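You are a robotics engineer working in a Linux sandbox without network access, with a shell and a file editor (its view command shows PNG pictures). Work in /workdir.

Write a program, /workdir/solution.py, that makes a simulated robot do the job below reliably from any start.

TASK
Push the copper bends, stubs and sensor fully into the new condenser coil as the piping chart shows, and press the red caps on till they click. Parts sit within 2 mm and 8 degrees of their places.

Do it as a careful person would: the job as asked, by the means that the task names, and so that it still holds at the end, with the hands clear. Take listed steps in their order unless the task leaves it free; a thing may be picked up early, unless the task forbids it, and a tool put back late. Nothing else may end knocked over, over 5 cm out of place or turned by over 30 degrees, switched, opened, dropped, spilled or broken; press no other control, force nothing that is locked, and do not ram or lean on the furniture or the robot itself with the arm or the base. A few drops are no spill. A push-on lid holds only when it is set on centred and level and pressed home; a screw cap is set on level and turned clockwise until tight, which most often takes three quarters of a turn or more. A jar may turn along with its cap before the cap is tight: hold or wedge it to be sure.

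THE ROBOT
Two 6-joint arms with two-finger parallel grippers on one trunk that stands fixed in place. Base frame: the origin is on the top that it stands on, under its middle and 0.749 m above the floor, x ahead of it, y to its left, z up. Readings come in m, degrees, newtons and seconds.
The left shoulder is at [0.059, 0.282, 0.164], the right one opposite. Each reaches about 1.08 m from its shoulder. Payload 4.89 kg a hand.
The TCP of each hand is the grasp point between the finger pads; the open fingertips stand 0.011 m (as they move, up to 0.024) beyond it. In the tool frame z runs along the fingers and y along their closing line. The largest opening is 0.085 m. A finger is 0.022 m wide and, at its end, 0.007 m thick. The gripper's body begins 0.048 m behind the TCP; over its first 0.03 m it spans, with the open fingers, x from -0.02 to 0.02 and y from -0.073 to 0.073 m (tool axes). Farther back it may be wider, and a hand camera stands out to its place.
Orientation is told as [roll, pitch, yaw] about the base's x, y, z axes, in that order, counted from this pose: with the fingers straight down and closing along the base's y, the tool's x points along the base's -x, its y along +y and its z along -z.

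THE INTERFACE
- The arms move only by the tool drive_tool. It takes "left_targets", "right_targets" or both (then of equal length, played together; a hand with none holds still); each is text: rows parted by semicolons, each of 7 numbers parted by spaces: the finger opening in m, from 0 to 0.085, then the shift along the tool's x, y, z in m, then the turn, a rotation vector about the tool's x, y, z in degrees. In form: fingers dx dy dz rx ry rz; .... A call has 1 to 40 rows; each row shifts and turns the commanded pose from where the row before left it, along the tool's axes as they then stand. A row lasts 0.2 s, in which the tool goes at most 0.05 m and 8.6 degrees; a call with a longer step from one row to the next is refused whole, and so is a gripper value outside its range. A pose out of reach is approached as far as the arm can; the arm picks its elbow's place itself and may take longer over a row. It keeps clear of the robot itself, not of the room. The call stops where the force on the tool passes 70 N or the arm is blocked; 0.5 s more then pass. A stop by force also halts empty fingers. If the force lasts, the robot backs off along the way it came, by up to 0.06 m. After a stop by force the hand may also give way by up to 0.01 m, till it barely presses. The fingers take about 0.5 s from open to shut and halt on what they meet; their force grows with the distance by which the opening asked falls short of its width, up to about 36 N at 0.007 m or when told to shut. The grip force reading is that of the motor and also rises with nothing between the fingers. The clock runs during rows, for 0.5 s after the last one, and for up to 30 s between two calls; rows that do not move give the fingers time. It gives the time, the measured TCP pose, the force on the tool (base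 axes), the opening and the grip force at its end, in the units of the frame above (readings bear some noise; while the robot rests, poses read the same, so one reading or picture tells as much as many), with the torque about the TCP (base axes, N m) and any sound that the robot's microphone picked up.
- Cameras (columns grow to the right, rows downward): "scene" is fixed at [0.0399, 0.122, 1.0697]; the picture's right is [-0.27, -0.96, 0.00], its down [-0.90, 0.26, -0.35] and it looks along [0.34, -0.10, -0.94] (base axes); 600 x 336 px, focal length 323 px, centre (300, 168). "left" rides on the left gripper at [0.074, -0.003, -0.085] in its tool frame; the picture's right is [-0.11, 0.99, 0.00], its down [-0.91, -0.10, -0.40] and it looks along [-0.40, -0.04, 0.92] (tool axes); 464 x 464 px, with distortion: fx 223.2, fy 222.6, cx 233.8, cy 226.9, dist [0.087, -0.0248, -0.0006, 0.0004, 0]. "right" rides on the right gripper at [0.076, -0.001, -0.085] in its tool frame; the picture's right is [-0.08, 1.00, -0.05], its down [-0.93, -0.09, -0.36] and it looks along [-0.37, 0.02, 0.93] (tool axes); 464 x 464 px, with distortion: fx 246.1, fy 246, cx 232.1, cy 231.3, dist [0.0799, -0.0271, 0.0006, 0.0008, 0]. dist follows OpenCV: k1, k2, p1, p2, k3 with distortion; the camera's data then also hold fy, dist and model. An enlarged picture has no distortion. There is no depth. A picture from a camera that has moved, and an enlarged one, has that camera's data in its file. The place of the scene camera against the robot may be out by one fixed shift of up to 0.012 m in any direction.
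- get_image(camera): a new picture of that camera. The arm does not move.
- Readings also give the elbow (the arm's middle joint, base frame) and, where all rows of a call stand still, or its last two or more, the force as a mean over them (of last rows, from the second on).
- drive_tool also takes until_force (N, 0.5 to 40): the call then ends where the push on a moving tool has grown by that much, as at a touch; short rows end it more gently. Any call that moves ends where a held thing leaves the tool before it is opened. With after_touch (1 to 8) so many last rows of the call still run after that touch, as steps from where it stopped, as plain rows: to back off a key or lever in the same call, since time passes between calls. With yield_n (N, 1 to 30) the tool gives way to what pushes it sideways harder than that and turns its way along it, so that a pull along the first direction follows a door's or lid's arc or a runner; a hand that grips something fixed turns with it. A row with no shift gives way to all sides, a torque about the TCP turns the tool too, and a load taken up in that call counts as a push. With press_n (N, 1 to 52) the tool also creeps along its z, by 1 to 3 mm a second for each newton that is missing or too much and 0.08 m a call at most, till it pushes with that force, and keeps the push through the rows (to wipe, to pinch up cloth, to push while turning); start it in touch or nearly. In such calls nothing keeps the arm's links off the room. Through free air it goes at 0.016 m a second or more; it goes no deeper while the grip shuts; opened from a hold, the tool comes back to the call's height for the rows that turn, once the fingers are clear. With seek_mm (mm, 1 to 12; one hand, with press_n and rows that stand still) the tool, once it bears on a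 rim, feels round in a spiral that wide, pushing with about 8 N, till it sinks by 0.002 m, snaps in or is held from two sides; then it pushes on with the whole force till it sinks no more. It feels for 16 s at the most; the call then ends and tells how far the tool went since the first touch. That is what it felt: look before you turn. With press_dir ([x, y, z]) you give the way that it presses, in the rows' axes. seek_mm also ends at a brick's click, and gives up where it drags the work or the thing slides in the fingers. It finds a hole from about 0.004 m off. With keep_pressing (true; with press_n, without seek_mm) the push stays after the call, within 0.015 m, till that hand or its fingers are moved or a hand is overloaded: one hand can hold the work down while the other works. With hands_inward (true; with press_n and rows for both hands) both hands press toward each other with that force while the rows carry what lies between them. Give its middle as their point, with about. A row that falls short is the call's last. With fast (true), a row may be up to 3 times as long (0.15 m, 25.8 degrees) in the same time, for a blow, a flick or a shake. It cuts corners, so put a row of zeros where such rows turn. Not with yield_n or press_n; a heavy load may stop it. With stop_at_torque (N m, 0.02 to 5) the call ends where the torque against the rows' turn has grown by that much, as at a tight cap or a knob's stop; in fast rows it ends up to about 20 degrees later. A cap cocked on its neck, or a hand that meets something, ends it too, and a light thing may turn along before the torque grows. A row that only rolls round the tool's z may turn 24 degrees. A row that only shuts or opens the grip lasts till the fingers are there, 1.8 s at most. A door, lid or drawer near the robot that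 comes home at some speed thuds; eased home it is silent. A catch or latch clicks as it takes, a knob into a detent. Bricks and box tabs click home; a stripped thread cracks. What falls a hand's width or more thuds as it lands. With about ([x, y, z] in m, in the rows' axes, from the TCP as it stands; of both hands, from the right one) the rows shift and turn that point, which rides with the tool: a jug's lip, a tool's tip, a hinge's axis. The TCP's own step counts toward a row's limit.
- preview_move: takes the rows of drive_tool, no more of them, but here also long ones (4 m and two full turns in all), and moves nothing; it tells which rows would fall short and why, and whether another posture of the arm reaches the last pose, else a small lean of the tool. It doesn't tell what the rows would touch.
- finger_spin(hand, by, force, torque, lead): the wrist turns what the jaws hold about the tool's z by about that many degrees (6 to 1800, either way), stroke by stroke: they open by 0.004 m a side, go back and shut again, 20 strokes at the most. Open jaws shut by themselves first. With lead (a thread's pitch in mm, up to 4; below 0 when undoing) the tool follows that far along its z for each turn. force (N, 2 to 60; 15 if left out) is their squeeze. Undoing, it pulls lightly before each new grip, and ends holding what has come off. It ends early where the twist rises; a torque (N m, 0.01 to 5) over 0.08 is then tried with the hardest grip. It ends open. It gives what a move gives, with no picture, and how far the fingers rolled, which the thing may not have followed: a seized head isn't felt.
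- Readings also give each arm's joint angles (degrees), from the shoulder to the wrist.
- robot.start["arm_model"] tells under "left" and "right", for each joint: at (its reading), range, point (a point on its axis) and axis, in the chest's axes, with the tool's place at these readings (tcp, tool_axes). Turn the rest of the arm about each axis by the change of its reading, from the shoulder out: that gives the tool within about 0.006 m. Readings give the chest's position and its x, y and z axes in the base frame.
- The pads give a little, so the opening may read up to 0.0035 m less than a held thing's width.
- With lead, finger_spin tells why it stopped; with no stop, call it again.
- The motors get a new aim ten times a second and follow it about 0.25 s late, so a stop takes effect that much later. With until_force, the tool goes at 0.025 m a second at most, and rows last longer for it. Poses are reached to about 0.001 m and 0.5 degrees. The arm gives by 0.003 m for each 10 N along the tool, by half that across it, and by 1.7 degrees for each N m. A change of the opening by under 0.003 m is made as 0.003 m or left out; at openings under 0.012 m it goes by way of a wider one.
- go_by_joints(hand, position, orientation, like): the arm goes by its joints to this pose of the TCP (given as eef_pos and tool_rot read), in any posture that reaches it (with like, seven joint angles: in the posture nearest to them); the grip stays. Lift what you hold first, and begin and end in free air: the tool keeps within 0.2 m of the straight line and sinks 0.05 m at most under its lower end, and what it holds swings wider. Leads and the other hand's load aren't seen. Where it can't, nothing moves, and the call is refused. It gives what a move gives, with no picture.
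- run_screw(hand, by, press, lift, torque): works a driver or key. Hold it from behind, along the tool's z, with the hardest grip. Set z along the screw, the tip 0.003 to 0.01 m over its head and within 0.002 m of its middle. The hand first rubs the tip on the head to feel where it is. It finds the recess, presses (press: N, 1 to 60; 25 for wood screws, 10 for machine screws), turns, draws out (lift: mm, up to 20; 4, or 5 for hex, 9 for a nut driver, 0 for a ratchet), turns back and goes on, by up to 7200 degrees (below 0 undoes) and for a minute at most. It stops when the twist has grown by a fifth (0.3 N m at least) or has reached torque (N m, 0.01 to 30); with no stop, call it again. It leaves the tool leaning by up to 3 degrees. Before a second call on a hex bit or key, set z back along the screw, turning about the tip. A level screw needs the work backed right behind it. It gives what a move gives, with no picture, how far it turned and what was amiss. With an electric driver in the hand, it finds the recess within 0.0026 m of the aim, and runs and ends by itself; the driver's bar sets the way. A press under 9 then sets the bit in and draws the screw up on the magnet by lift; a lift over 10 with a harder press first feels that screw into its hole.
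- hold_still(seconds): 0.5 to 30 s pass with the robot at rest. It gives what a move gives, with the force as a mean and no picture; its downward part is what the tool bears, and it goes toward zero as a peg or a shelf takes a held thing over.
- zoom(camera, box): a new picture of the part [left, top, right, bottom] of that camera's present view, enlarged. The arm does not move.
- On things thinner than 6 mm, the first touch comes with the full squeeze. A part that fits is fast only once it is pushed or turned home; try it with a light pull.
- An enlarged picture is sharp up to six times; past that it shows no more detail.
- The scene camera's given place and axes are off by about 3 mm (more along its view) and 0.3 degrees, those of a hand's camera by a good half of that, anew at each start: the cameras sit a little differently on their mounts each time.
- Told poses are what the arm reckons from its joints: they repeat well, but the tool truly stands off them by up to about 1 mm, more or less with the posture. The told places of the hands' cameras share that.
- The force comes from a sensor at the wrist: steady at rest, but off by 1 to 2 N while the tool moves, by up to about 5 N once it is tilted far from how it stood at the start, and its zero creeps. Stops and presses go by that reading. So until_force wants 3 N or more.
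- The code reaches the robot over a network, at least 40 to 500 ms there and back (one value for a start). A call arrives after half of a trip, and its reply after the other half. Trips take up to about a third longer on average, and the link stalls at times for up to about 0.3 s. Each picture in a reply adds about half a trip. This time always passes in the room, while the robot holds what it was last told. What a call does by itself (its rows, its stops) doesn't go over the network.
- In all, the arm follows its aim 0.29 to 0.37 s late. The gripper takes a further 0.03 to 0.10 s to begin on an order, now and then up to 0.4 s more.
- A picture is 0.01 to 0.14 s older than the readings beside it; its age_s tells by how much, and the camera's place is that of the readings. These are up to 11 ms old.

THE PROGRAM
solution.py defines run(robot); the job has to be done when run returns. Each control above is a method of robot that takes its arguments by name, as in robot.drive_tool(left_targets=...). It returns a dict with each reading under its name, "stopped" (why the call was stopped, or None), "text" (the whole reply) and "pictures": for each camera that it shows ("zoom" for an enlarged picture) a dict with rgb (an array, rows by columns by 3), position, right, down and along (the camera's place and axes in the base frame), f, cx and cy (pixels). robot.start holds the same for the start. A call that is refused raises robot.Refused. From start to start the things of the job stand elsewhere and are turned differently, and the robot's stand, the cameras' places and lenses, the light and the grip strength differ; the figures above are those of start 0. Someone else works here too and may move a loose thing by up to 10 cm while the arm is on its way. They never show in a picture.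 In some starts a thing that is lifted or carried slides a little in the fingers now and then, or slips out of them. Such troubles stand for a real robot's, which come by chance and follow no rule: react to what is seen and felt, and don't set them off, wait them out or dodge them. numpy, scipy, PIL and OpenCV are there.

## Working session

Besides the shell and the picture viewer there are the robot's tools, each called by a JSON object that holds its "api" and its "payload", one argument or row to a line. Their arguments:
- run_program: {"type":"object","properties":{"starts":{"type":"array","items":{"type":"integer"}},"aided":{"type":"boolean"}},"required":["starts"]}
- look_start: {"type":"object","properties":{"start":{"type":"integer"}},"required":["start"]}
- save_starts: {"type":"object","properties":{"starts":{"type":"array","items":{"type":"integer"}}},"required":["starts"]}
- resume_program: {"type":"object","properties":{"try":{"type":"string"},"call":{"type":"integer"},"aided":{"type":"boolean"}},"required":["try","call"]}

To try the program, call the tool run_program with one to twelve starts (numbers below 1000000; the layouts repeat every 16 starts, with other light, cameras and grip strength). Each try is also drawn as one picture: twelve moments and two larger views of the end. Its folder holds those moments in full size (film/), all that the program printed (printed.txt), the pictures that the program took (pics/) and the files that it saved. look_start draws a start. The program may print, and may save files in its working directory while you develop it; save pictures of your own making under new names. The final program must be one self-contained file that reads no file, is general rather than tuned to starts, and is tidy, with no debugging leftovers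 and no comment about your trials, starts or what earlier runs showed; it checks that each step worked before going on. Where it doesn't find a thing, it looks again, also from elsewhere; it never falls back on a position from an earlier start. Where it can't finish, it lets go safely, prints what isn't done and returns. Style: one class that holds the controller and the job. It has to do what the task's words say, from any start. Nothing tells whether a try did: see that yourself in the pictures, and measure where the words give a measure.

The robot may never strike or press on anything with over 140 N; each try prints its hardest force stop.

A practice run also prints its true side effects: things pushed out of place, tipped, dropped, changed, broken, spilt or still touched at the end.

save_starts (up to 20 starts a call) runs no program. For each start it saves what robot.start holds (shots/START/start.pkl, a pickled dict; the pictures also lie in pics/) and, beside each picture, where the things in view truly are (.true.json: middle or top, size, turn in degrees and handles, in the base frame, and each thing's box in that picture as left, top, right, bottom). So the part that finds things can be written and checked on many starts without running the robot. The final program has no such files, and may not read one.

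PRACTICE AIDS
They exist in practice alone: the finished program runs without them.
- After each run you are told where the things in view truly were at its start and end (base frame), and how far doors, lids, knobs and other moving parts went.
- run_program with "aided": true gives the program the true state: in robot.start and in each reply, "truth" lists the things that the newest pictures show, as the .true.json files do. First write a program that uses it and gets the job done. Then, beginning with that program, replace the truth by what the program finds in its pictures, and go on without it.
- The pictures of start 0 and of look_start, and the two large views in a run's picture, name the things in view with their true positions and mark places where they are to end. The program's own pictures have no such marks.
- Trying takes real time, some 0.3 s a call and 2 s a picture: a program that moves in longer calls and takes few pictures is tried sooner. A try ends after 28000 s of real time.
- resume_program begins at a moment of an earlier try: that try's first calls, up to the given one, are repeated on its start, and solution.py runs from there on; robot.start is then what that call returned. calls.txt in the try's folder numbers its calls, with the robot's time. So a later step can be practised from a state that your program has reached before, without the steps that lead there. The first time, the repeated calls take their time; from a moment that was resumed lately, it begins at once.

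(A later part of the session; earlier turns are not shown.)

```bash
cd /workdir && wc -l dev/*.py && sed -n 1,420p dev/main.py
```

```text
   58 dev/base.py
   76 dev/c1.py
   17 dev/e1.py
   42 dev/e2.py
   32 dev/e3.py
   53 dev/e4.py
  114 dev/hooks.py
 1334 dev/main.py
   23 dev/off.py
   20 dev/t1.py
   31 dev/u.py
 1800 total
"""Fits the bends, stubs, sensor and caps into the condenser coil as its piping chart shows.

The coil's tube ends locate the work and calibrate the hand cameras. Each part is found by its
outline, gripped where the arm has room, measured in the fingers by the other hand's camera, led
into its place by touch, and pressed home with the shut fingertips.

Poses are 4 x 4 matrices, lengths are in metres and angles in degrees. The coil's frame lies on the
bench under its middle, x towards the back row. A part's frame lies at its foot, z up.
"""
import heapq
import itertools
import math
from functools import lru_cache
from types import SimpleNamespace

import cv2
import numpy as np
from numpy.linalg import inv, norm
from scipy.optimize import least_squares, minimize
from scipy.spatial import cKDTree
from scipy.spatial.transform import Rotation

SIDE = {"left": 1.0, "right": -1.0}
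OTHER = {"left": "right", "right": "left"}
DOWN = np.diag([-1.0, 1.0, -1.0, 1.0])
MIRROR = {"left": np.diag([1.0, -1.0, 1.0, 1.0]), "right": np.eye(4)}

# The right arm; the left one is its mirror image.
SHOULDER = np.array([0.06, -0.42, 0.164])
UPPER_ARM, FOREARM, WRIST_SIDE, WRIST, TOOL = 0.425, 0.392, 0.134, 0.1, 0.242
JOINT_RANGE = np.array([[-130, -75, 18, -58, 20, -169], [130, 105, 160, 266, 160, 169]])
WIDE = 0.085

# The work at nominal size; the measured pitch of the coil scales it.
PITCH, TUBE, RIM_RADIUS, RIM_HEIGHT = 0.031, 0.006, 0.0082, 0.095
HOLES = np.array([[(row - 0.5) * PITCH * 0.75 ** 0.5, (5.75 - row / 2 - i) * PITCH, RIM_HEIGHT]
                  for row in (0, 1) for i in range(12)])
WELL = np.array([-0.042, 0.0, 0.092])
HEIGHT = {"short": 0.0365, "tall": 0.0525, "necked": 0.044, "collared": 0.05, "sensor": 0.0415,
          "cap": 0.017}
DEPTH = {"short": 0.009, "tall": 0.009, "necked": 0.009, "collared": 0.009, "sensor": 0.02,
         "cap": 0.012}
SPAN = {"short": PITCH, "tall": PITCH * 3 ** 0.5}
PROFILE_MM = {
    "necked": [(0, 5.2), (1, 6), (25, 6), (30, 3.15), (44, 3.15)],
    "collared": [(0, 5.2), (1, 6), (35.5, 6), (36, 8.2), (37, 8.2), (38, 6), (50, 6)],
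    "sensor": [(0, 2.3), (1, 2.85), (21, 2.85), (21.1, 5.7), (38.5, 5.7), (41.5, 3.8)],
    "cap": [(0, 9), (16, 9), (17, 8.2)],
}
# Grips: turns about the part's axis, width, height of the fingertips' edge on the part, half
# width of a shoulder that the edge has to clear, and cost.
ALL_ROUND = tuple(range(0, 360, 15))
GRIPS = {
    "short": [((0, 180), 0.012, 0.0235, 0, 0), ((90, 270), 0.043, 0.006, 0, 2)],
    "tall": [((0, 180), 0.012, 0.0405, 0, 0), ((90, 270), 0.066, 0.019, 0, 2)],
    "necked": [(ALL_ROUND, 0.0063, 0.032, 0.001, 0)],
    "collared": [(ALL_ROUND, 0.012, 0.039, 0.005, 0)],
    "sensor": [(ALL_ROUND, 0.0114, 0.028, 0, 0)],
    "cap": [(ALL_ROUND, 0.018, 0.005, 0, 0)],
}
COLOUR = {"sensor": "blue", "cap": "red"}
NAME = {"short": "short bend", "tall": "tall bend", "necked": "necked stub",
        "collared": "collared stub", "sensor": "sensor", "cap": "cap"}
STAGES = (("short",), ("tall",), ("necked", "collared"), ("sensor",), ("cap",))

# Boxes (low and high corner) to keep out of: the coil, and the bench's fixed equipment round it.
COIL_TOP = [((-0.0335, -0.193, 0.077), (0.0335, 0.193, 0.081)),
            ((-0.022, -0.187, 0.08), (0.022, 0.187, RIM_HEIGHT)),
            ((-0.052, -0.012, 0.069), (-0.033, 0.012, 0.073)),
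            ((-0.048, -0.006, 0.07), (-0.036, 0.006, 0.092))]
COIL_FOOT = [((-0.032, -0.19, 0), (0.032, 0.19, 0.078)),
             ((-0.05, -0.203, 0), (0.05, 0.203, 0.008)),
             ((-0.039, 0.127, 0), (0.039, 0.169, 0.048)),
             ((-0.039, -0.169, 0), (0.039, -0.127, 0.048))]
LOW_FIXTURES = [((-0.09, 0.24, 0), (0.122, 0.372, 0.018)),
                ((-0.09, -0.372, 0), (0.122, -0.24, 0.018)),
                ((-0.12, -0.013, 0), (-0.094, 0.013, 0.02))]
TALL_FIXTURES = [((0.38, -2, 0), (0.6, 2, 2)),
                 ((0.108, 0.445, 0), (0.172, 1.5, 0.066)),
                 ((0.24, 0.41, 0), (0.305, 0.475, 0.245)),
                 ((0.2, 0.455, 0), (0.345, 0.6, 0.285)),
                 ((0.15, 0.5, 0), (0.22, 0.57, 0.265)),
                 ((0.17, 0.665, 0), (0.4, 1.5, 0.275))]

PRESS_FORCE = 50.0
SEATED_WITHIN = 0.0012


def pose(shift=(0, 0, 0), turn=(0, 0, 0)):
    """A pose from a shift and a rotation vector."""
    frame = np.eye(4)
    frame[:3, :3] = cv2.Rodrigues(np.radians(np.asarray(turn, float)))[0]
    frame[:3, 3] = shift
    return frame


def turn_of(frame):
    return Rotation.from_matrix(frame[:3, :3]).as_rotvec(degrees=True)


def raised(frame, height):
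    return pose((0, 0, height)) @ frame


def downward(position, yaw=0.0, pitch=0.0):
    """A tool pose with the fingers down, pitched about their closing line."""
    return pose(position, (0, 0, yaw)) @ pose(turn=(0, pitch, 0)) @ DOWN


def apply(frame, points):
    return np.asarray(points) @ frame[:3, :3].T + frame[:3, 3]


def unit(vectors):
    return vectors / np.maximum(norm(vectors, axis=-1, keepdims=True), 1e-12)


def grid(*axes):
    return np.stack(np.meshgrid(*axes, indexing="ij"), -1).squeeze()


def boxes(corners, radius=0.0):
    """Solids, one a row: three axes, middle, half sizes and the radius of a skin round the box."""
    low, high = np.array(corners, float).transpose(1, 0, 2)
    return np.c_[np.tile(np.eye(3).ravel(), (len(low), 1)), (low + high) / 2, abs(high - low) / 2,
                 np.full(len(low), radius)]


def rod(start, end, radius, half_width=0.0):
    """A round-ended solid between two points, which may be widened along x."""
    start, end = np.asarray(start, float), np.asarray(end, float)
    z = unit(end - start)
    y = unit(np.array([0, z[2], -z[1]])) if abs(z[0]) < 0.9999 else np.array([0.0, 1.0, 0.0])
    x = [y[1] * z[2] - y[2] * z[1], y[2] * z[0], -y[1] * z[0]]
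    sizes = [half_width, 0, norm(end - start) / 2, radius]
    return np.concatenate([x, y, z, (start + end) / 2, sizes])[None]


def moved(frame, solids):
    axes = solids[:, :9].reshape(-1, 3, 3) @ frame[:3, :3].T
    return np.hstack([axes.reshape(-1, 9), apply(frame, solids[:, 9:12]), solids[:, 12:]])


def distances(points, solids):
    """How far each point is from the nearest solid; below zero inside it."""
    axes = solids[:, :9].reshape(-1, 3, 3).transpose(1, 0, 2)
    local = axes @ points.T - (axes * solids[:, 9:12]).sum(2)[..., None]
    beyond = abs(local) - solids[:, 12:15].T[..., None]
    outside = np.sqrt((np.maximum(beyond, 0) ** 2).sum(0)) + np.minimum(beyond.max(0), 0)
    return (outside - solids[:, 15:]).min(0)


def crossed(eye, rays, solids):
    """Which rays from the eye meet one of the solids."""
    hit = np.zeros(rays.shape[:-1], bool)
    for solid in solids:
        axes, half = solid[:9].reshape(3, 3), solid[12:15] + solid[15]
        slope = 1 / (axes @ rays.reshape(-1, 3).T + 1e-12)
        middle, spread = (axes @ (solid[9:12] - eye))[:, None] * slope, half[:, None] * abs(slope)
        enter, leave = (middle - spread).max(0), (middle + spread).min(0)
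        hit |= ((enter < leave) & (enter > 0)).reshape(hit.shape)
    return hit


def balls(solids):
    """Spheres (x, y, z, radius) that stand for the solids in tests of clearance."""
    found = []
    for solid in solids:
        step = max(1.3 * solid[15], 0.007)
        ticks = [np.linspace(-half, half, math.ceil(2 * half / step) + 1) for half in solid[12:15]]
        points = grid(*ticks).reshape(-1, 3) @ solid[:9].reshape(3, 3) + solid[9:12]
        found.append(np.c_[points, np.full(len(points), solid[15])])
    return np.vstack(found)


def fingertip(gap):
    """How far the fingertips stand beyond the TCP at this opening."""
    return math.sqrt(0.057 ** 2 - (gap / 2 - 0.0057) ** 2) - 0.0328


def finger_solids(gap):
    tip, y = fingertip(gap), gap / 2
    one = boxes([((-0.011, y, tip - 0.037), (0.011, y + 0.007, tip)),
                 ((-0.0075, y + 0.007, tip - 0.04), (0.0075, y + 0.0135, tip - 0.0065))])
    return np.vstack([one, moved(MIRROR["left"], one)])


@lru_cache(None)
def hand_solids(gap):
    """The gripper in the tool frame; the last solid is its camera."""
    tip, y = fingertip(gap), gap / 2
    knuckle = (0, 0.057 + 0.14 * gap, -0.063 - 0.3 * gap)
    links = np.vstack([rod((0, y + 0.007, tip - 0.044), (0, 0.013, -0.078), 0.007, 0.0125),
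                       rod((0, y + 0.025, tip - 0.049), knuckle, 0.008, 0.008)])
    return np.vstack([finger_solids(gap), links, moved(MIRROR["left"], links),
                      boxes([((-0.003, -0.026, -0.1), (0.003, 0.026, -0.066))], 0.018),
                      rod((0, 0, -0.125), (0, 0, -0.265), 0.046),
                      boxes([((-0.047, -0.008, -0.115), (-0.04, 0.008, -0.092))], 0.016),
                      rod((0.05, 0, -0.115), (0.082, 0, -0.099), 0.027)])


@lru_cache(None)
def hand_balls(gap):
    return balls(hand_solids(gap))


def joints_for(hand, tool):
    """The joint angles that give this tool pose with the elbow up, or None."""
    tool = MIRROR[hand] @ tool @ MIRROR[hand]
    x, y, z = tool[:3, 3] - TOOL * tool[:3, 2] - SHOULDER
    if math.hypot(x, y) < WRIST_SIDE + 0.025:
        return None
    pan = math.atan2(y, x) - math.asin(WRIST_SIDE / math.hypot(x, y))
    local = pose(turn=(0, 0, -math.degrees(pan))) @ tool @ DOWN
    dip = math.atan2(local[0, 2], local[2, 2])
    out = math.sqrt(x * x + y * y - WRIST_SIDE ** 2) - WRIST * math.cos(dip)
    up = z + WRIST * math.sin(dip)
    cosine = (out * out + up * up - UPPER_ARM ** 2 - FOREARM ** 2) / (2 * UPPER_ARM * FOREARM)
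    if max(abs(cosine), abs(local[1, 2])) >= 1:
        return None
    elbow = math.acos(cosine)
    lift = math.atan2(out, up) - math.atan2(FOREARM * math.sin(elbow), UPPER_ARM + FOREARM * cosine)
    joints = np.degrees([pan, lift, elbow, lift + elbow - dip, math.acos(-local[1, 2]),
                         -math.atan2(local[1, 0], local[1, 1])])
    return joints if ((joints > JOINT_RANGE[0]) & (joints < JOINT_RANGE[1])).all() else None


def arm_frames(hand, joints):
    """The frames of the shoulder, elbow, wrist and tool."""
    pan, lift, bend, dip, roll, spin = joints
    shoulder = MIRROR[hand] @ pose(SHOULDER, (0, 0, pan)) @ pose(turn=(0, lift, 0))
    elbow = shoulder @ pose((0, 0, UPPER_ARM), (0, bend, 0))
    wrist = elbow @ pose((0, WRIST_SIDE, FOREARM), (0, -dip, 0))
    tool = wrist @ pose((WRIST, 0, 0), (90 - roll, 0, 0)) @ DOWN @ pose((0, 0, TOOL), (0, 0, spin))
    return shoulder, elbow, wrist, tool @ MIRROR[hand]


@lru_cache(None)
def link_solids():
    """The upper arm, forearm and wrist, each in its own frame."""
    return (np.vstack([rod((0, 0, 0), (0, 0.16, 0), 0.066),
                       rod((0, 0.138, 0), (0, 0.138, UPPER_ARM), 0.06),
                       rod((0, 0, UPPER_ARM), (0, 0.16, UPPER_ARM), 0.066)]),
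            rod((0, 0.007, 0), (0, 0.007, FOREARM), 0.05),
            np.vstack([rod((0, -0.155, 0), (0, 0, 0), 0.05),
                       rod((-0.025, 0, 0), (WRIST, 0, 0), 0.05)]))


@lru_cache(None)
def link_balls():
    return [balls(solids) for solids in link_solids()]


@lru_cache(None)
def shape(kind, scale):
    """A part as a run of rings, as points all over its skin, and as solids."""
    if kind in SPAN:
        arc, half, radius = np.linspace(0, np.pi / 2, 7), SPAN[kind] / 2, PITCH / 2
        leg = HEIGHT[kind] - TUBE - radius
        x = np.r_[-half, -half, radius - half - radius * np.cos(arc)]
        z, lean = np.r_[0, 0.001, leg + radius * np.sin(arc)], np.r_[0, 0, arc]
        x, z, lean = np.r_[x, -x[::-1]], np.r_[z, z[::-1]], np.r_[lean, np.pi - lean[::-1]]
        radii = np.where(z > 0, TUBE, 0.0052)
        knots = np.c_[x, 0 * x, np.maximum(z, TUBE)][[0, 3, 6, 11, 14, 17]] * scale
        solids = np.vstack([rod(a, b, TUBE + 0.001) for a, b in zip(knots, knots[1:])])
    else:
        z, radii = np.array(PROFILE_MM[kind]).T / 1000
        x = lean = 0 * z
        core = radii.max() - 0.005
        solids = boxes([((-core, -core, 0.005), (core, core, z[-1] * scale - 0.005))], 0.005)
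    around = np.linspace(0, 2 * np.pi, 24, endpoint=False)[:, None]
    across = np.c_[np.cos(lean), 0 * lean, -np.sin(lean)][:, None]
    spokes = np.cos(around) * across + np.sin(around) * [0, 1, 0]
    rings = (np.c_[x, 0 * x, z][:, None] + radii[:, None, None] * spokes) * scale
    skin = [np.linspace(a, b, int(norm(a - b, axis=1).max() / 0.0008) + 2)
            for a, b in zip(rings, rings[1:])]
    return SimpleNamespace(rings=rings, skin=np.vstack(skin).reshape(-1, 3), solids=solids,
                           middle=np.array([0, 0, HEIGHT[kind] * scale / 2]))


def project(view, points, camera=None):
    """The pixels at which a view shows these points."""
    camera = view.camera if camera is None else camera
    local = (points - camera[:3, 3]) @ camera[:3, :3]
    flat = local[..., :2] / np.maximum(local[..., 2:], 1e-3)
    r2 = np.minimum((flat * flat).sum(-1, keepdims=True), 2.5)
    return flat * (1 + view.dist[0] * r2 + view.dist[1] * r2 * r2) * view.focal + view.centre


def rays_of(view, pixels):
    flat = bent = (pixels - view.centre) / view.focal
    for _ in range(4):
        r2 = np.minimum((flat * flat).sum(-1, keepdims=True), 2.5)
        flat = bent / (1 + view.dist[0] * r2 + view.dist[1] * r2 * r2)
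    return flat @ view.camera[:3, :2].T + view.camera[:3, 2]


def pixels_per_metre(view, point):
    return view.focal[0] / max((point - view.camera[:3, 3]) @ view.camera[:3, 2], 0.05)


def sample(image, pixels):
    """The image's values at these pixels; zero outside it."""
    where = pixels.reshape(len(pixels), -1, 2).astype(np.float32)
    values = cv2.remap(image, where, None, cv2.INTER_LINEAR)
    return values.reshape(pixels.shape[:-1] + image.shape[2:])


def blurred(image, sigma):
    return cv2.GaussianBlur(image.astype(np.float32), (0, 0), sigma)


def ramp(values, low, high):
    return np.clip((values - low) / (high - low), 0, 1).astype(np.float32)


def silhouette(rings, border):
    """The mask of a run of projected rings, and where its first pixel lies."""
    corner = np.floor(rings.min((0, 1))) - border
    mask = np.zeros((np.ceil(rings.max((0, 1))) - corner + border + 1).astype(int)[::-1], np.uint8)
    fine = np.round((rings - corner) * 16).astype(np.int32)
    for i in range(len(fine) - 1):
        cv2.fillConvexPoly(mask, cv2.convexHull(fine[i:i + 2].reshape(-1, 2)), 1, shift=4)
    return mask, corner


class CoilFitter:
    """Drives both arms and does the job. A step that does not work raises RuntimeError."""

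    def __init__(self, robot):
        self.robot = robot
        self.state = robot.start
        self.aim = {hand: self.tool(hand) for hand in SIDE}
        self.gap = dict.fromkeys(SIDE, WIDE)
        self.trim = {hand: np.eye(4) for hand in SIDE}
        self.mount = {hand: inv(self.tool(hand)) @ self.camera_of(robot.start["pictures"][hand])
                      for hand in SIDE}
        self.coil = {}
        self.work = np.eye(4)
        self.chart = None
        self.scale = 1.0
        self.slots = []
        self.parts = []
        self.held = None
        self.worker = "right"
        self.surveys = 0
        self.clicked = False

    # ------------------------------------------------------------------ room to move

    def shape(self, kind):
        return shape(kind, self.scale)

    def screens(self):
        """What stands high enough to hide a part, apart from the arms."""
        solids = [boxes([((-0.11, -0.028, 0), (0.078, 0.028, 0.105)),
                         ((-0.055, -0.055, 0), (0.055, 0.055, 0.07))]),
                  rod((0, 0, 0.1), (-0.15, 0, 0.8), 0.025)]
        solids += [rod((0.06, y, 0.0), (0.06, y, 0.17), 0.068) for y in (-0.42, 0.42)]
        if self.coil:
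            solids += [moved(self.work, boxes(np.array(COIL_TOP) * self.scale)),
                       moved(self.work, boxes(TALL_FIXTURES))]
        else:
            solids.append(boxes([((0.56, -2, 0), (1, 2, 2)), ((0.35, -2, 0), (1, 2, 0.29))]))
        if self.chart is not None:
            solids.append(moved(self.chart, boxes([((-0.003, -0.216, 0), (0.006, 0.216, 0.31))])))
        elif self.coil:
            solids.append(moved(self.work, boxes([((0.17, -0.4, 0), (0.4, 0.4, 0.12)),
                                                  ((0.22, -0.4, 0), (0.4, 0.4, 0.28))])))
        solids += [moved(self.work @ slot.pose, self.shape(slot.kind).solids)
                   for slot in self.slots if slot.filled]
        return np.vstack(solids)

    def obstacles(self, but=None):
        solids = [self.screens(), boxes([((-0.04, y - 0.1, 0), (0.162, y + 0.1, 0.004))
                                         for y in (-0.42, 0.42)])]
        if self.coil:
            solids += [moved(self.work, boxes(np.array(COIL_FOOT) * self.scale)),
                       moved(self.work, boxes(LOW_FIXTURES))]
        solids += [moved(part.pose, self.shape(part.kind).solids)
                   for part in self.parts if part is not but]
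        return np.vstack(solids)

    def arm_solids(self, hand):
        """The whole arm as it stands now; the last solid is its camera."""
        frames = arm_frames(hand, np.delete(self.state[hand + "_joint angles"], 2))
        return np.vstack([moved(frame, link) for frame, link in zip(frames, link_solids())]
                         + [moved(self.tool(hand), hand_solids(self.gap[hand]))])

    def clearance(self, hand, tool, gap, solids, floor=0.001, load=None):
        """The arm's least distance from the solids and itself; -1 where it cannot be at all."""
        joints = joints_for(hand, tool)
        if joints is None:
            return -1.0
        spheres = hand_balls(gap) if load is None else np.vstack([hand_balls(gap), load])
        points = apply(tool, spheres[:, :3])
        if (points[:, 2] - spheres[:, 3]).min() < self.work[2, 3] + floor:
            return -1.0
        shoulder, elbow, wrist, _ = arm_frames(hand, joints)
        with_upper = np.vstack([solids, moved(shoulder, link_solids()[0])])
        with_fore = np.vstack([with_upper, moved(elbow, link_solids()[1])])
        bench = boxes([((-1, -2, -1), (2, 2, self.work[2, 3]))])
        least = (distances(points, with_fore) - spheres[:, 3]).min()
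        for frame, link, others in ((elbow, link_balls()[1], solids),
                                    (wrist, link_balls()[2], np.vstack([with_upper, bench]))):
            least = min(least, (distances(apply(frame, link[:, :3]), others) - link[:, 3]).min())
        return least

    def load(self, hand):
        """What the hand carries, as spheres in the tool frame."""
        if self.held is None or hand != self.worker:
            return None
        return balls(moved(self.held.pose, self.shape(self.held.kind).solids))

    @staticmethod
    def sweep(hand, start, end):
        """Tool poses, a row apart, along the straight way between two sets of joint angles."""
        probe = [arm_frames(hand, joints)[3] for joints in np.linspace(start, end, 7)]
        steps = [inv(a) @ b for a, b in zip(probe, probe[1:])]
        rows = 6 * max(max(norm(step[:3, 3]) / 0.043, norm(turn_of(step)) / 7.8) for step in steps)
```

```bash
cd /workdir && sed -n 420,880p dev/main.py
```

```text
        rows = 6 * max(max(norm(step[:3, 3]) / 0.043, norm(turn_of(step)) / 7.8) for step in steps)
        return [arm_frames(hand, joints)[3] for joints in np.linspace(start, end, int(rows) + 2)[1:]]

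    @staticmethod
    def effort(start, end):
        return norm((end - start) * [1.3, 1.2, 1.0, 0.5, 0.8, 0.6]) / 100

    def route(self, hand, goal, solids):
        """The shortest clear way to the goal through a set of raised poses, or None."""
        start, gap, load = self.aim[hand], self.gap[hand], self.load(hand)
        ends = [(end, self.clearance(hand, end, gap, solids, load=load)) for end in (start, goal)]
        if joints_for(hand, start) is None or ends[1][1] <= 0:
            return None

        def clear(tool):
            need = min(0.8 * room + 0.15 * norm(tool[:3, 3] - end[:3, 3]) for end, room in ends)
            return self.clearance(hand, tool, gap, solids, 0.02, load) > min(need, 0.025)

        stops = [raised(end, height) for end in (start, goal) for height in (0.06, 0.13, 0.22)]
        stops += [pose(np.array([x, y * SIDE[hand], 0.36]) - end[:3, 3]) @ end
                  for x, y in ((0.38, 0.2), (0.4, 0.5)) for end in (start, goal, DOWN)]
        nodes = [joints_for(hand, tool) for tool in [start, goal] + stops]
        nodes = [joints for joints in nodes if joints is not None]
        ways, queue = {}, [(0.0, 0.0, 0, 0)]
        while queue and 1 not in ways:
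            _, cost, node, before = heapq.heappop(queue)
            if node in ways:
                continue
            leg = self.sweep(hand, nodes[before], nodes[node]) if node else []
            if all(map(clear, leg)):
                ways[node] = ways.get(before, []) + leg
                for after, joints in enumerate(nodes):
                    total = cost + self.effort(nodes[node], joints) + 0.03
                    heapq.heappush(queue, (total + self.effort(joints, nodes[1]), total, after, node))
        return ways.get(1)

    # ------------------------------------------------------------------ moving

    def tool(self, hand):
        frame = pose(self.state[hand + "_eef_pos"])
        frame[:3, :3] = Rotation.from_euler("xyz", self.state[hand + "_tool_rot"], True).as_matrix()
        return frame @ DOWN

    def drive(self, hand, rows, **options):
        """Plays rows of shifts and turns; tells whether the call was stopped."""
        text = "; ".join(" ".join(f"{v:.6f}" for v in (self.gap[hand], *row)) for row in rows)
        try:
            self.state = self.robot.drive_tool(**{hand + "_targets": text}, **options)
        except self.robot.Refused as refusal:
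            raise RuntimeError(f"a move was refused: {refusal}") from refusal
        heard = str(self.state.get("heard", ""))
        self.clicked |= "snap" in heard or "click" in heard
        return bool(self.state["stopped"])

    def follow(self, hand, way, step=0.048, **options):
        """Moves in straight lines through the poses; tells whether it got to the last."""
        poses = [self.aim[hand]]
        for goal in way:
            start, change = poses[-1], inv(poses[-1]) @ goal
            shift, turn = change[:3, 3], turn_of(change)
            count = int(max(norm(shift) / step, norm(turn) / 8.4)) + 1
            poses += [start @ pose(shift * i / count, turn * i / count) for i in range(1, count + 1)]
        steps = [inv(a) @ b for a, b in zip(poses, poses[1:])]
        rows = [(*change[:3, 3], *turn_of(change)) for change in steps]
        stopped = any(self.drive(hand, rows[i:i + 40], **options) for i in range(0, len(rows), 40))
        miss = inv(poses[-1]) @ self.tool(hand)
        share = 1.0 if stopped else 0.0 if options else 0.3
        arrived = not stopped and norm(miss[:3, 3]) < 0.004 and norm(turn_of(miss)) < 2
        share = share if arrived or options else 1.0
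        self.aim[hand] = poses[-1] @ pose(share * miss[:3, 3], share * turn_of(miss))
        return arrived

    def go(self, hand, *way, **options):
        if not self.follow(hand, way, **options):
            raise RuntimeError(f"the {hand} hand was held up")

    def travel(self, hand, goal, onward=()):
        """Goes round all obstacles. Parks the other arm if it is in the way, here or onward."""
        other = self.arm_solids(OTHER[hand])
        other[:, 15] += 0.025
        way = None
        if all(self.clearance(hand, tool, WIDE, other, -1) >= self.clearance(
                hand, tool, WIDE, other[:1], -1) or self.clearance(hand, tool, WIDE, other, -1) > 0.01
               for tool in (goal, *onward)):
            way = self.route(hand, goal, np.vstack([self.obstacles(), other]))
        if way is None:
            self.park(OTHER[hand])
            way = self.route(hand, goal, np.vstack([self.obstacles(), self.arm_solids(OTHER[hand])]))
        if way is None:
            raise RuntimeError(f"the {hand} hand has no clear way")
        self.go(hand, *way)

    def park(self, hand):
        goal = downward((0.37, 0.6 * SIDE[hand], 0.38), -30 * SIDE[hand])
        if norm(self.aim[hand] - goal) > 0.05:
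            way = self.route(hand, goal, np.vstack([self.obstacles(), self.arm_solids(OTHER[hand])]))
            if way is None:
                raise RuntimeError(f"the {hand} hand cannot get out of the way")
            self.go(hand, *way)

    def set_gap(self, hand, gap):
        gap = round(min(gap, WIDE), 3)
        if gap != self.gap[hand]:
            self.gap[hand] = gap
            self.drive(hand, np.zeros((2, 6)))

    def press(self, hand, force, rows=6, **options):
        """Pushes straight down with this force; gives the height that the tool came to."""
        way = [float(v) for v in -self.aim[hand][2, :3]]
        self.drive(hand, np.zeros((rows, 6)), press_n=force, press_dir=way, **options)
        self.aim[hand] = self.tool(hand)
        return self.aim[hand][2, 3]

    def feel_down(self, hand, goal, force):
        """Creeps to the goal or until it meets something; gives the height left to go."""
        self.follow(hand, [goal], 0.0012, until_force=force)
        return self.tool(hand)[2, 3] - goal[2, 3]

    def easiest(self, hand, choices, gap, room, test=None):
        """Of (cost, pose) choices, the cheapest to get to that leaves this much room."""
        now, solids, ranked = joints_for(hand, self.aim[hand]), self.obstacles(), []
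        for cost, tool in choices:
            joints = joints_for(hand, tool)
            if joints is not None and now is not None:
                ranked.append((cost + self.effort(now, joints), tool))
        for _, tool in sorted(ranked, key=lambda choice: choice[0]):
            if self.clearance(hand, tool, gap, solids) > room and (test is None or test(tool)):
                return tool
        raise RuntimeError(f"the {hand} hand has no room there")

    # ------------------------------------------------------------------ taking pictures

    @staticmethod
    def camera_of(picture):
        frame = pose(picture["position"])
        axes = np.array([picture["right"], picture["down"], picture["along"]]).T
        frame[:3, :3] = Rotation.from_matrix(axes).as_matrix()
        return frame

    def view_of(self, hand, picture):
        return SimpleNamespace(
            rgb=np.asarray(picture["rgb"]), camera=self.camera_of(picture) @ self.trim[hand],
            focal=np.array([picture["f"], picture.get("fy", picture["f"])]),
            centre=np.array([picture["cx"], picture["cy"]]) - 0.5, dist=picture.get("dist", (0, 0)))

    def look(self, hand, point=None, radius=0.06):
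        """A picture by the hand's camera, whole or enlarged round a point."""
        if point is None:
            return self.view_of(hand, self.robot.get_image(camera=hand)["pictures"][hand])
        lens = self.view_of(hand, self.robot.start["pictures"][hand])
        lens.camera, size = self.tool(hand) @ self.mount[hand], np.array(lens.rgb.shape[1::-1])
        half = int(np.clip(radius * pixels_per_metre(lens, point), size.min() / 12 + 1, size.min() / 2))
        middle = np.clip(project(lens, point), half, size - half).astype(int)
        box = [int(v) for v in (*(middle - half), *(middle + half))]
        return self.view_of(hand, self.robot.zoom(camera=hand, box=box)["pictures"]["zoom"])

    @staticmethod
    def mark_colours(view, point):
        """Adds maps of where the view shows copper, red and blue things about as far off as point."""
        detail = pixels_per_metre(view, point)
        log = np.log(blurred(view.rgb, 0.7 if detail < 1500 else 1.2) + 8)
        view.warmth, yellow = log[..., 0] - log[..., 1], log[..., 1] - log[..., 2]
        window = np.ones((int(0.012 * detail) * 2 + 1,) * 2, np.uint8)
        ground = cv2.morphologyEx(cv2.medianBlur(view.warmth, 5), cv2.MORPH_OPEN, window)
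        wood = (view.warmth > 0) & (view.warmth + yellow > 0.45) & (view.warmth - ground < 0.1)
        ground = np.maximum(ground, np.percentile(ground[wood], 30) if wood.mean() > 0.1 else 0.15)
        warm, red = ramp(view.warmth - ground, 0.07, 0.19), ramp(view.warmth - 1.5 * yellow, 0.1, 0.4)
        view.masks = {"copper": warm * (1 - red), "red": warm * red,
                      "blue": ramp(-view.warmth - yellow, 0.1, 0.5)}
        view.light = log.mean(2)

    def look_down(self, hand, point, radius=None):
        """A picture of the bench, with its colours and what is hidden in it marked."""
        view = self.look(hand) if radius is None else self.look(hand, point, radius)
        self.mark_colours(view, point)
        height, width = view.warmth.shape
        pixels = grid(np.arange(1.5, height, 4), np.arange(1.5, width, 4))[..., ::-1]
        own = self.arm_solids(hand)[:-1]
        own[:, 15] += 0.002
        solids = np.vstack([self.screens(), own, self.arm_solids(OTHER[hand])])
        hidden = crossed(view.camera[:3, 3], rays_of(view, pixels), solids)
        view.seen = ramp(cv2.resize(1 - hidden.astype(np.float32), (width, height)), 0.5, 1)
        plate = moved(self.work, boxes(np.array(COIL_FOOT[1:]) * self.scale, 0.002))
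        plate = crossed(view.camera[:3, 3], rays_of(view, pixels), plate).astype(np.float32)
        plate = cv2.resize(plate, (width, height)) > 0
        tint = blurred(view.rgb[..., 2], 1) - blurred(view.rgb[..., 0], 1)
        paint = tint[plate & (view.masks["blue"] * view.seen > 0.5)]
        if len(paint):
            view.masks["blue"][plate] *= ramp(tint[plate] / np.median(paint), 1.4, 1.8)
        return view

    def vantage(self, hand, point, earlier):
        """A tool pose with a free, slanting view of the point from a new side."""
        choices, solids = [], self.screens()
        for yaw, pitch, right, down in itertools.product(range(0, 360, 30), (0, -15, 20),
                                                         (-0.4, 0, 0.4), (-0.4, -0.1)):
            tool = downward((0, 0, 0), yaw, pitch)
            camera = tool @ self.mount[hand]
            sight = camera[:3, :3] @ unit(np.array([right, down, 1]))
            apart = min([math.degrees(math.acos(min(sight @ unit(point - view.camera[:3, 3]), 1)))
                         for view in earlier] + [55])
            cost = abs(math.degrees(math.acos(-sight[2])) - 35) / 15 + (55 - apart) / 8
            choices += [(cost + abs(pitch) / 60 + 10 * far, pose(point - far * sight - camera[:3, 3]) @ tool)
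                        for far in (0.25, 0.32, 0.42)]
        around = point + grid((-0.004, 0.004), (-0.004, 0.004), (-0.015, 0.025)).reshape(-1, 3)

        def free(tool):
            eye = (tool @ self.mount[hand])[:3, 3]
            upper_arm = moved(arm_frames(hand, joints_for(hand, tool))[0], link_solids()[0])
            return not crossed(eye, around - eye, np.vstack([solids, upper_arm])).any()

        return self.easiest(hand, choices, self.gap[hand], 0.025, free)

    # ------------------------------------------------------------------ the coil and its chart

    @staticmethod
    def spot_coil(view):
        """x, y, z, yaw and scale of the coil from the pattern of its tube ends, or None."""
        plane = grid(np.arange(0.08, 0.65, 0.0015), np.arange(-0.4, 0.4, 0.0015) + view.camera[1, 3],
                     RIM_HEIGHT)
        log = np.log(blurred(view.rgb, 0.8) + 8)
        warmth = sample(log[..., 0] - log[..., 1], project(view, plane))
        spots = blurred(warmth, 4.5) - blurred(warmth, 8)
        spots = plane[(spots == cv2.dilate(spots, np.ones((13, 13)))) & (spots > 0.015)][:, :2]
        tree, spots, holes = cKDTree(spots), spots @ [1, 1j], HOLES[:, :2] @ [1, 1j]
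        best = (np.inf, np.zeros(24, bool), None)
        for first, second in itertools.permutations(spots, 2):
            factor = (second - first) / (holes[10] - holes[1])
            if 0.88 < abs(factor) < 1.12 and factor.real > 0:
                laid = first + factor * (holes - holes[1])
                miss, match = tree.query(np.c_[laid.real, laid.imag])
                if np.minimum(miss, 0.008).sum() < best[0]:
                    best = (np.minimum(miss, 0.008).sum(), miss < 0.006, spots[match])
        _, good, matched = best
        if good.sum() < 23:
            return None
        factor, middle = np.polyfit(holes[good], matched[good], 1)
        return np.array([middle.real, middle.imag, RIM_HEIGHT, np.angle(factor, True), abs(factor)])

    @staticmethod
    def rim_points(coil, radius):
        """Points round all the rims, and their outward directions."""
        around = np.linspace(0, 2 * np.pi, 20, endpoint=False)
        spokes = np.tile(np.c_[np.cos(around), np.sin(around), 0 * around], (24, 1))
        frame = pose(coil[:3], (0, 0, coil[3]))
        points = (np.repeat(HOLES * [1, 1, 0], 20, 0) + radius * spokes) * coil[4]
        return apply(frame, points), spokes @ frame[:3, :3].T

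    def rim_edges(self, view, camera, coil, radius, reach):
        """Where the view shows rims against the end plate: their numbers, pixels and normals."""
        points, spokes = self.rim_points(coil, radius)
        slant = (camera[:3, 3] - points) / (camera[2, 3] - coil[2])
        pixels = project(view, points, camera)
        inside = ((pixels > 10) & (pixels < np.array(view.rgb.shape[1::-1]) - 10)).all(1)
        offsets = np.linspace(-reach, reach, 41)
        lines = project(view, points[:, None] + spokes[:, None] * offsets[:, None], camera)
        colours = sample(blurred(view.rgb, 0.8), lines)
        fall = -np.gradient(colours[..., 0] - colours[..., 2], axis=1) * np.exp(-(offsets / reach) ** 2 / 2)
        peak = fall.argmax(1)
        use = inside & ((slant * spokes).sum(1) < 0.08) & (norm(slant, axis=1) < 1.25)
        if use.sum() < 20:
            raise RuntimeError("the coil is out of view")
        use = np.flatnonzero(use & (peak % 40 > 0) & (fall.max(1) > 0.4 * np.median(fall.max(1)[use])))
        along = unit(project(view, points + np.cross([0, 0, 1e-3], spokes), camera) - pixels)
        return use, lines[use, peak[use]], along[use, ::-1] * [1, -1]

    def fit_coil(self, views, coil, rim_height=None):
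        """Fits the coil, and the camera's error on its mount, to the rims in several views."""
        prior = np.r_[coil, RIM_RADIUS, np.zeros(6)]
        spread = np.r_[0.02, 0.02, 0.01, 3, 0.03, 0.0002, [0.002] * 3, [0.2] * 3]
        values = prior.copy()
        if rim_height is not None:
            prior[2], spread[2] = rim_height, 0.0001

        def misses(trial, edges):
            points = self.rim_points(trial, trial[5])[0]
            trim = pose(trial[6:9], trial[9:])
            off = [((found - project(view, points[use], view.camera @ trim)) * normals).sum(1)
                   for view, (use, found, normals) in zip(views, edges)]
            return np.r_[0.3 * np.arcsinh(np.concatenate(off) / 0.5), (trial - prior) / spread]

        for reach in (0.005, 0.004, 0.003, 0.002, 0.0012, 0.0012):
            trim = pose(values[6:9], values[9:])
            edges = [self.rim_edges(view, view.camera @ trim, values, values[5], reach) for view in views]
            result = least_squares(misses, values, x_scale=spread, args=(edges,), max_nfev=12)
            values = result.x
        if np.median(abs(result.fun)) > 0.3:
            raise RuntimeError("the coil's tube ends do not fit the pictures")
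        return values[:5], pose(values[6:9], values[9:])

    def place_coil(self, hand, coil):
        self.scale = float(coil[4])
        self.work = self.coil[hand] = pose(coil[:3] - [0, 0, RIM_HEIGHT * coil[4]], (0, 0, coil[3]))

    def find_coil(self):
        for hand, x, y in (("right", 0.33, -0.08), ("right", 0.36, -0.2), ("left", 0.33, 0.05),
                           ("left", 0.42, -0.08), ("right", 0.42, 0.0), ("left", 0.3, 0.2)):
            self.travel(hand, downward((x, y, 0.37)))
            view = self.look(hand)
            coil = self.spot_coil(view)
            if coil is not None:
                self.travel(hand, downward((x, coil[1] + np.copysign(0.12, coil[1] - y), 0.36)))
                return self.fit_coil([view, self.look(hand)], coil)[0]
        raise RuntimeError("the coil was not found")

    def calibrate(self, hand, coil):
        """Measures the coil as this arm reckons it: by views from all round, and by a touch."""
        frame, side, views = raised(self.work, RIM_HEIGHT * self.scale), SIDE[hand], []
        self.set_gap(hand, WIDE)
        for y, height, yaw, radius in ((0.12, 0.09, 0, 0.07), (0, 0.14, 80, 0.11), (0, 0.14, -30, 0.11),
                                       (0, 0.14, -140, 0.11), (0, 0.25, -60, 0.19), (-0.12, 0.09, 0, 0.07)):
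            self.travel(hand, frame @ downward((0.04 * (y != 0), y * side, height), yaw * side))
            views.append(self.look(hand, apply(frame, (0, y * side, 0)), radius))
        self.place_coil(hand, self.fit_coil(views, coil)[0])
        self.set_gap(hand, 0)
        on_rim = self.work @ downward(HOLES[6] * self.scale + [0, 0, fingertip(0)])
        self.travel(hand, raised(on_rim, 0.03))
        self.go(hand, raised(on_rim, 0.008), until_force=8)
        if self.feel_down(hand, raised(on_rim, -0.01), 5) < 0.002:
            raise RuntimeError("the coil was not felt where it is seen")
        rim_height = self.press(hand, 10, 3) - fingertip(0)
        self.go(hand, raised(on_rim, 0.05))
        coil, self.trim[hand] = self.fit_coil(views, coil, rim_height)
        self.place_coil(hand, coil)
        return coil

    def locate_chart(self, view):
        """The chart's pose and a function that gives the colours at places on its diagram."""
        picture = blurred(view.rgb, 0.8)
        log = np.log(picture + 8)
        vivid = ramp(log.max(2) - log.min(2), 0.3, 0.7)
        lean = pose(turn=(0, 30, 0))

        def pixels(places, boards):
            flat = apply(lean, np.c_[0 * places[:, 0], places[:, 1], places[:, 0] + 0.196])
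            x, y, yaw, size = np.atleast_2d(boards).T[..., None]
            foot = x + 1j * y + size * np.exp(1j * np.radians(yaw)) * (flat[:, :2] @ [1, 1j])
            return project(view, apply(self.work, np.dstack([foot.real, foot.imag, size * flat[:, 2]])))

        bars = grid(-0.08, (np.arange(-2, 3)[:, None] * 0.079 + [-0.03, 0, 0.03]).ravel())
        inked = np.vstack([HOLES[:, :2], WELL[:2], bars])
        blank = np.vstack([grid((-0.095, -0.064, -0.028, 0.028), np.linspace(-0.17, 0.17, 8)).reshape(-1, 2),
                           grid((-0.08, -0.013, 0.013), (-0.2, 0.2)).reshape(-1, 2),
                           grid(-0.08, np.arange(-1.5, 2) * 0.079)])

        def mismatch(boards, image):
            return sample(image, pixels(blank, boards)).mean(1) - sample(image, pixels(inked, boards)).mean(1)

        boards = grid(np.arange(0.12, 0.27, 0.008), np.arange(-0.2, 0.2, 0.008), np.arange(-12, 13, 4.0),
                      (0.97, 1.0, 1.03)).reshape(-1, 4)
        soft, steps = blurred(vivid, 2.5), np.vstack([np.zeros(4), np.diag([0.005, 0.005, 2, 0.015])])
        rough = np.concatenate([mismatch(some, soft) for some in np.array_split(boards, 10)])
        best = min((minimize(lambda b: mismatch(b, soft)[0], board, method="Nelder-Mead",
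                             options={"initial_simplex": board + steps})
                    for board in boards[np.argsort(rough)[:8]]), key=lambda result: result.fun).x
        paper = np.median(sample(picture, pixels(blank, best))[0], 0) + 1
        frame = self.work @ pose((*best[:2], 0), (0, 0, best[2])) @ lean
        return frame, lambda places: sample(picture, pixels(places, best))[0] / paper

    @staticmethod
    def decode_chart(colours_at):
        """The (kind, holes) that the diagram shows, or None if they do not add up."""
        def tints(places):
            log = np.log(colours_at(places) + 0.05)
            return log - log.mean(1, keepdims=True)

        kinds = ("short", "tall", "necked", "collared", None)
        legend = np.vstack([tints(grid(-0.08, np.arange(2, -2, -1) * 0.079)), np.zeros(3)])

        def read(places):
            return [kinds[i] for i in norm(tints(places)[:, None] - legend, axis=2).argmin(1)]

        marks = read(HOLES)
        found = [(kind, (i,)) for i, kind in enumerate(marks) if kind in ("necked", "collared")]
        for i, j in itertools.combinations(range(24), 2):
            kind = marks[i]
            if kind == marks[j] and abs(norm(HOLES[i] - HOLES[j]) - SPAN.get(kind, 0)) < 0.001:
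                line = read(np.linspace(HOLES[i], HOLES[j], 15))
                if line[7] is not None and line.count(None) <= 2:
                    found.append((kind, (i, j)))
        return found if sorted(i for _, holes in found for i in holes) == list(range(24)) else None

    def read_chart(self):
        for hand, x, y, pitch in (("left", 0.0, 0.0, -38), ("left", 0.05, 0.1, -35),
                                  ("right", 0.03, -0.1, -35), ("right", -0.03, 0.0, -45)):
            self.set_gap(hand, WIDE)
            self.travel(hand, self.work @ downward((x, y, 0.34), 0, pitch))
            frame, colours_at = self.locate_chart(self.look(hand))
            plan = self.decode_chart(colours_at)
            if plan:
                break
        else:
            raise RuntimeError("the piping chart could not be read")
        self.chart = frame
        for kind, holes in plan:
            ends = HOLES[list(holes)]
            label = "-".join(("front ", "back ")[i // 12] + str(i % 12 + 1) for i in holes)
            self.add_slot(kind, label, ends.mean(0), np.angle((ends[-1] - ends[0]) @ [1, 1j, 0], True))
            if kind == "collared":
                self.add_slot("cap", label, ends[0] + [0, 0, HEIGHT[kind] - DEPTH[kind]])
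        self.add_slot("sensor", "the well", WELL)

    def add_slot(self, kind, label, mouth, yaw=0.0):
        seat = pose((mouth - [0, 0, DEPTH[kind]]) * self.scale, (0, 0, yaw))
        self.slots.append(SimpleNamespace(kind=kind, label=label, pose=seat, filled=False, home=False))

    def seat(self, hand, slot):
        """The pose of the part that sits home in this slot, as this arm reckons it."""
        return self.coil[hand] @ slot.pose

    def open_slots(self, kind):
        """The empty slots of this kind under which all that belongs there is home."""
        def under(low, high):
            return (norm((low.pose - high.pose)[:2, 3]) < 0.005
                    and (low.kind, high.kind) in (("short", "tall"), ("collared", "cap")))

        return [slot for slot in self.slots if slot.kind == kind and not slot.filled
                and all(low.home for low in self.slots if under(low, slot))]

    # ------------------------------------------------------------------ seeing the parts

    def stances(self, kind, step=15):
        """The poses in which a part can rest with its middle above the origin."""
        body = self.shape(kind)
        lying = pose((0, 0, body.rings[..., 1].max()), (90, 0, 0)) @ pose(-body.middle)
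        return ([pose(turn=(0, 0, yaw)) for yaw in range(0, 180 if kind in SPAN else 1, step)]
                + [pose(turn=(0, 0, yaw)) @ lying for yaw in range(0, 360, step)])

    def match(self, guesses, shifts, views):
        """Shifts each (kind, pose) to where it covers most of its colour; gives the best first."""
        centre = np.mean([apply(frame, self.shape(kind).middle) for kind, frame in guesses], 0)
        cells, scores = grid(np.arange(-48, 49), np.arange(-48, 49))[..., ::-1], 0
        for view in views:
            origin, cell = project(view, centre), 0.0015 * pixels_per_metre(view, centre)
            votes = {colour: sample(blurred((2.4 * mask - 1) * view.seen, cell / 2), origin + cell * cells)
                     for colour, mask in view.masks.items()}
            offsets, rows = (project(view, centre + shifts) - origin) / cell, []
            for kind, frame in guesses:
                rings = project(view, apply(frame, self.shape(kind).rings[:, ::2]))
                mask, corner = silhouette((rings[3 * (kind == "sensor"):] - origin) / cell * 3, 2)
                mask = cv2.blur(mask.astype(np.float32), (3, 3))[::3, ::3]
                cover = cv2.filter2D(votes[COLOUR.get(kind, "copper")], -1, mask, anchor=(0, 0),
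                                     borderType=cv2.BORDER_CONSTANT)
                rows.append(sample(cover, offsets + corner / 3 + 48))
            scores = scores + np.array(rows)
        return [(guesses[i][0], pose(shifts[scores[i].argmax()]) @ guesses[i][1])
                for i in np.argsort(-scores.max(1))]

    def outline(self, kind, frame, view):
        """Points of the part on its outline in this view, and the outline's normals there."""
        body = self.shape(kind)
        cell = pixels_per_metre(view, frame[:3, 3]) / 3000
        mask, corner = silhouette(project(view, apply(frame, body.rings)) / cell, 2)
        line = max(cv2.findContours(mask, cv2.RETR_EXTERNAL, cv2.CHAIN_APPROX_NONE)[0], key=len)[:, 0]
        normals = unit(np.roll(line, -4, 0) - np.roll(line, 4, 0))[::3, ::-1] * [-1, 1]
        tree = cKDTree(project(view, apply(frame, body.skin)) / cell - corner)
        return body.skin[tree.query(line[::3] + 3 * normals)[1]], normals

    def edges(self, kind, frame, view, reach):
        """For visible outline points: how far out the picture's edge lies, and how plain it is."""
        points, normals = self.outline(kind, frame, view)
```

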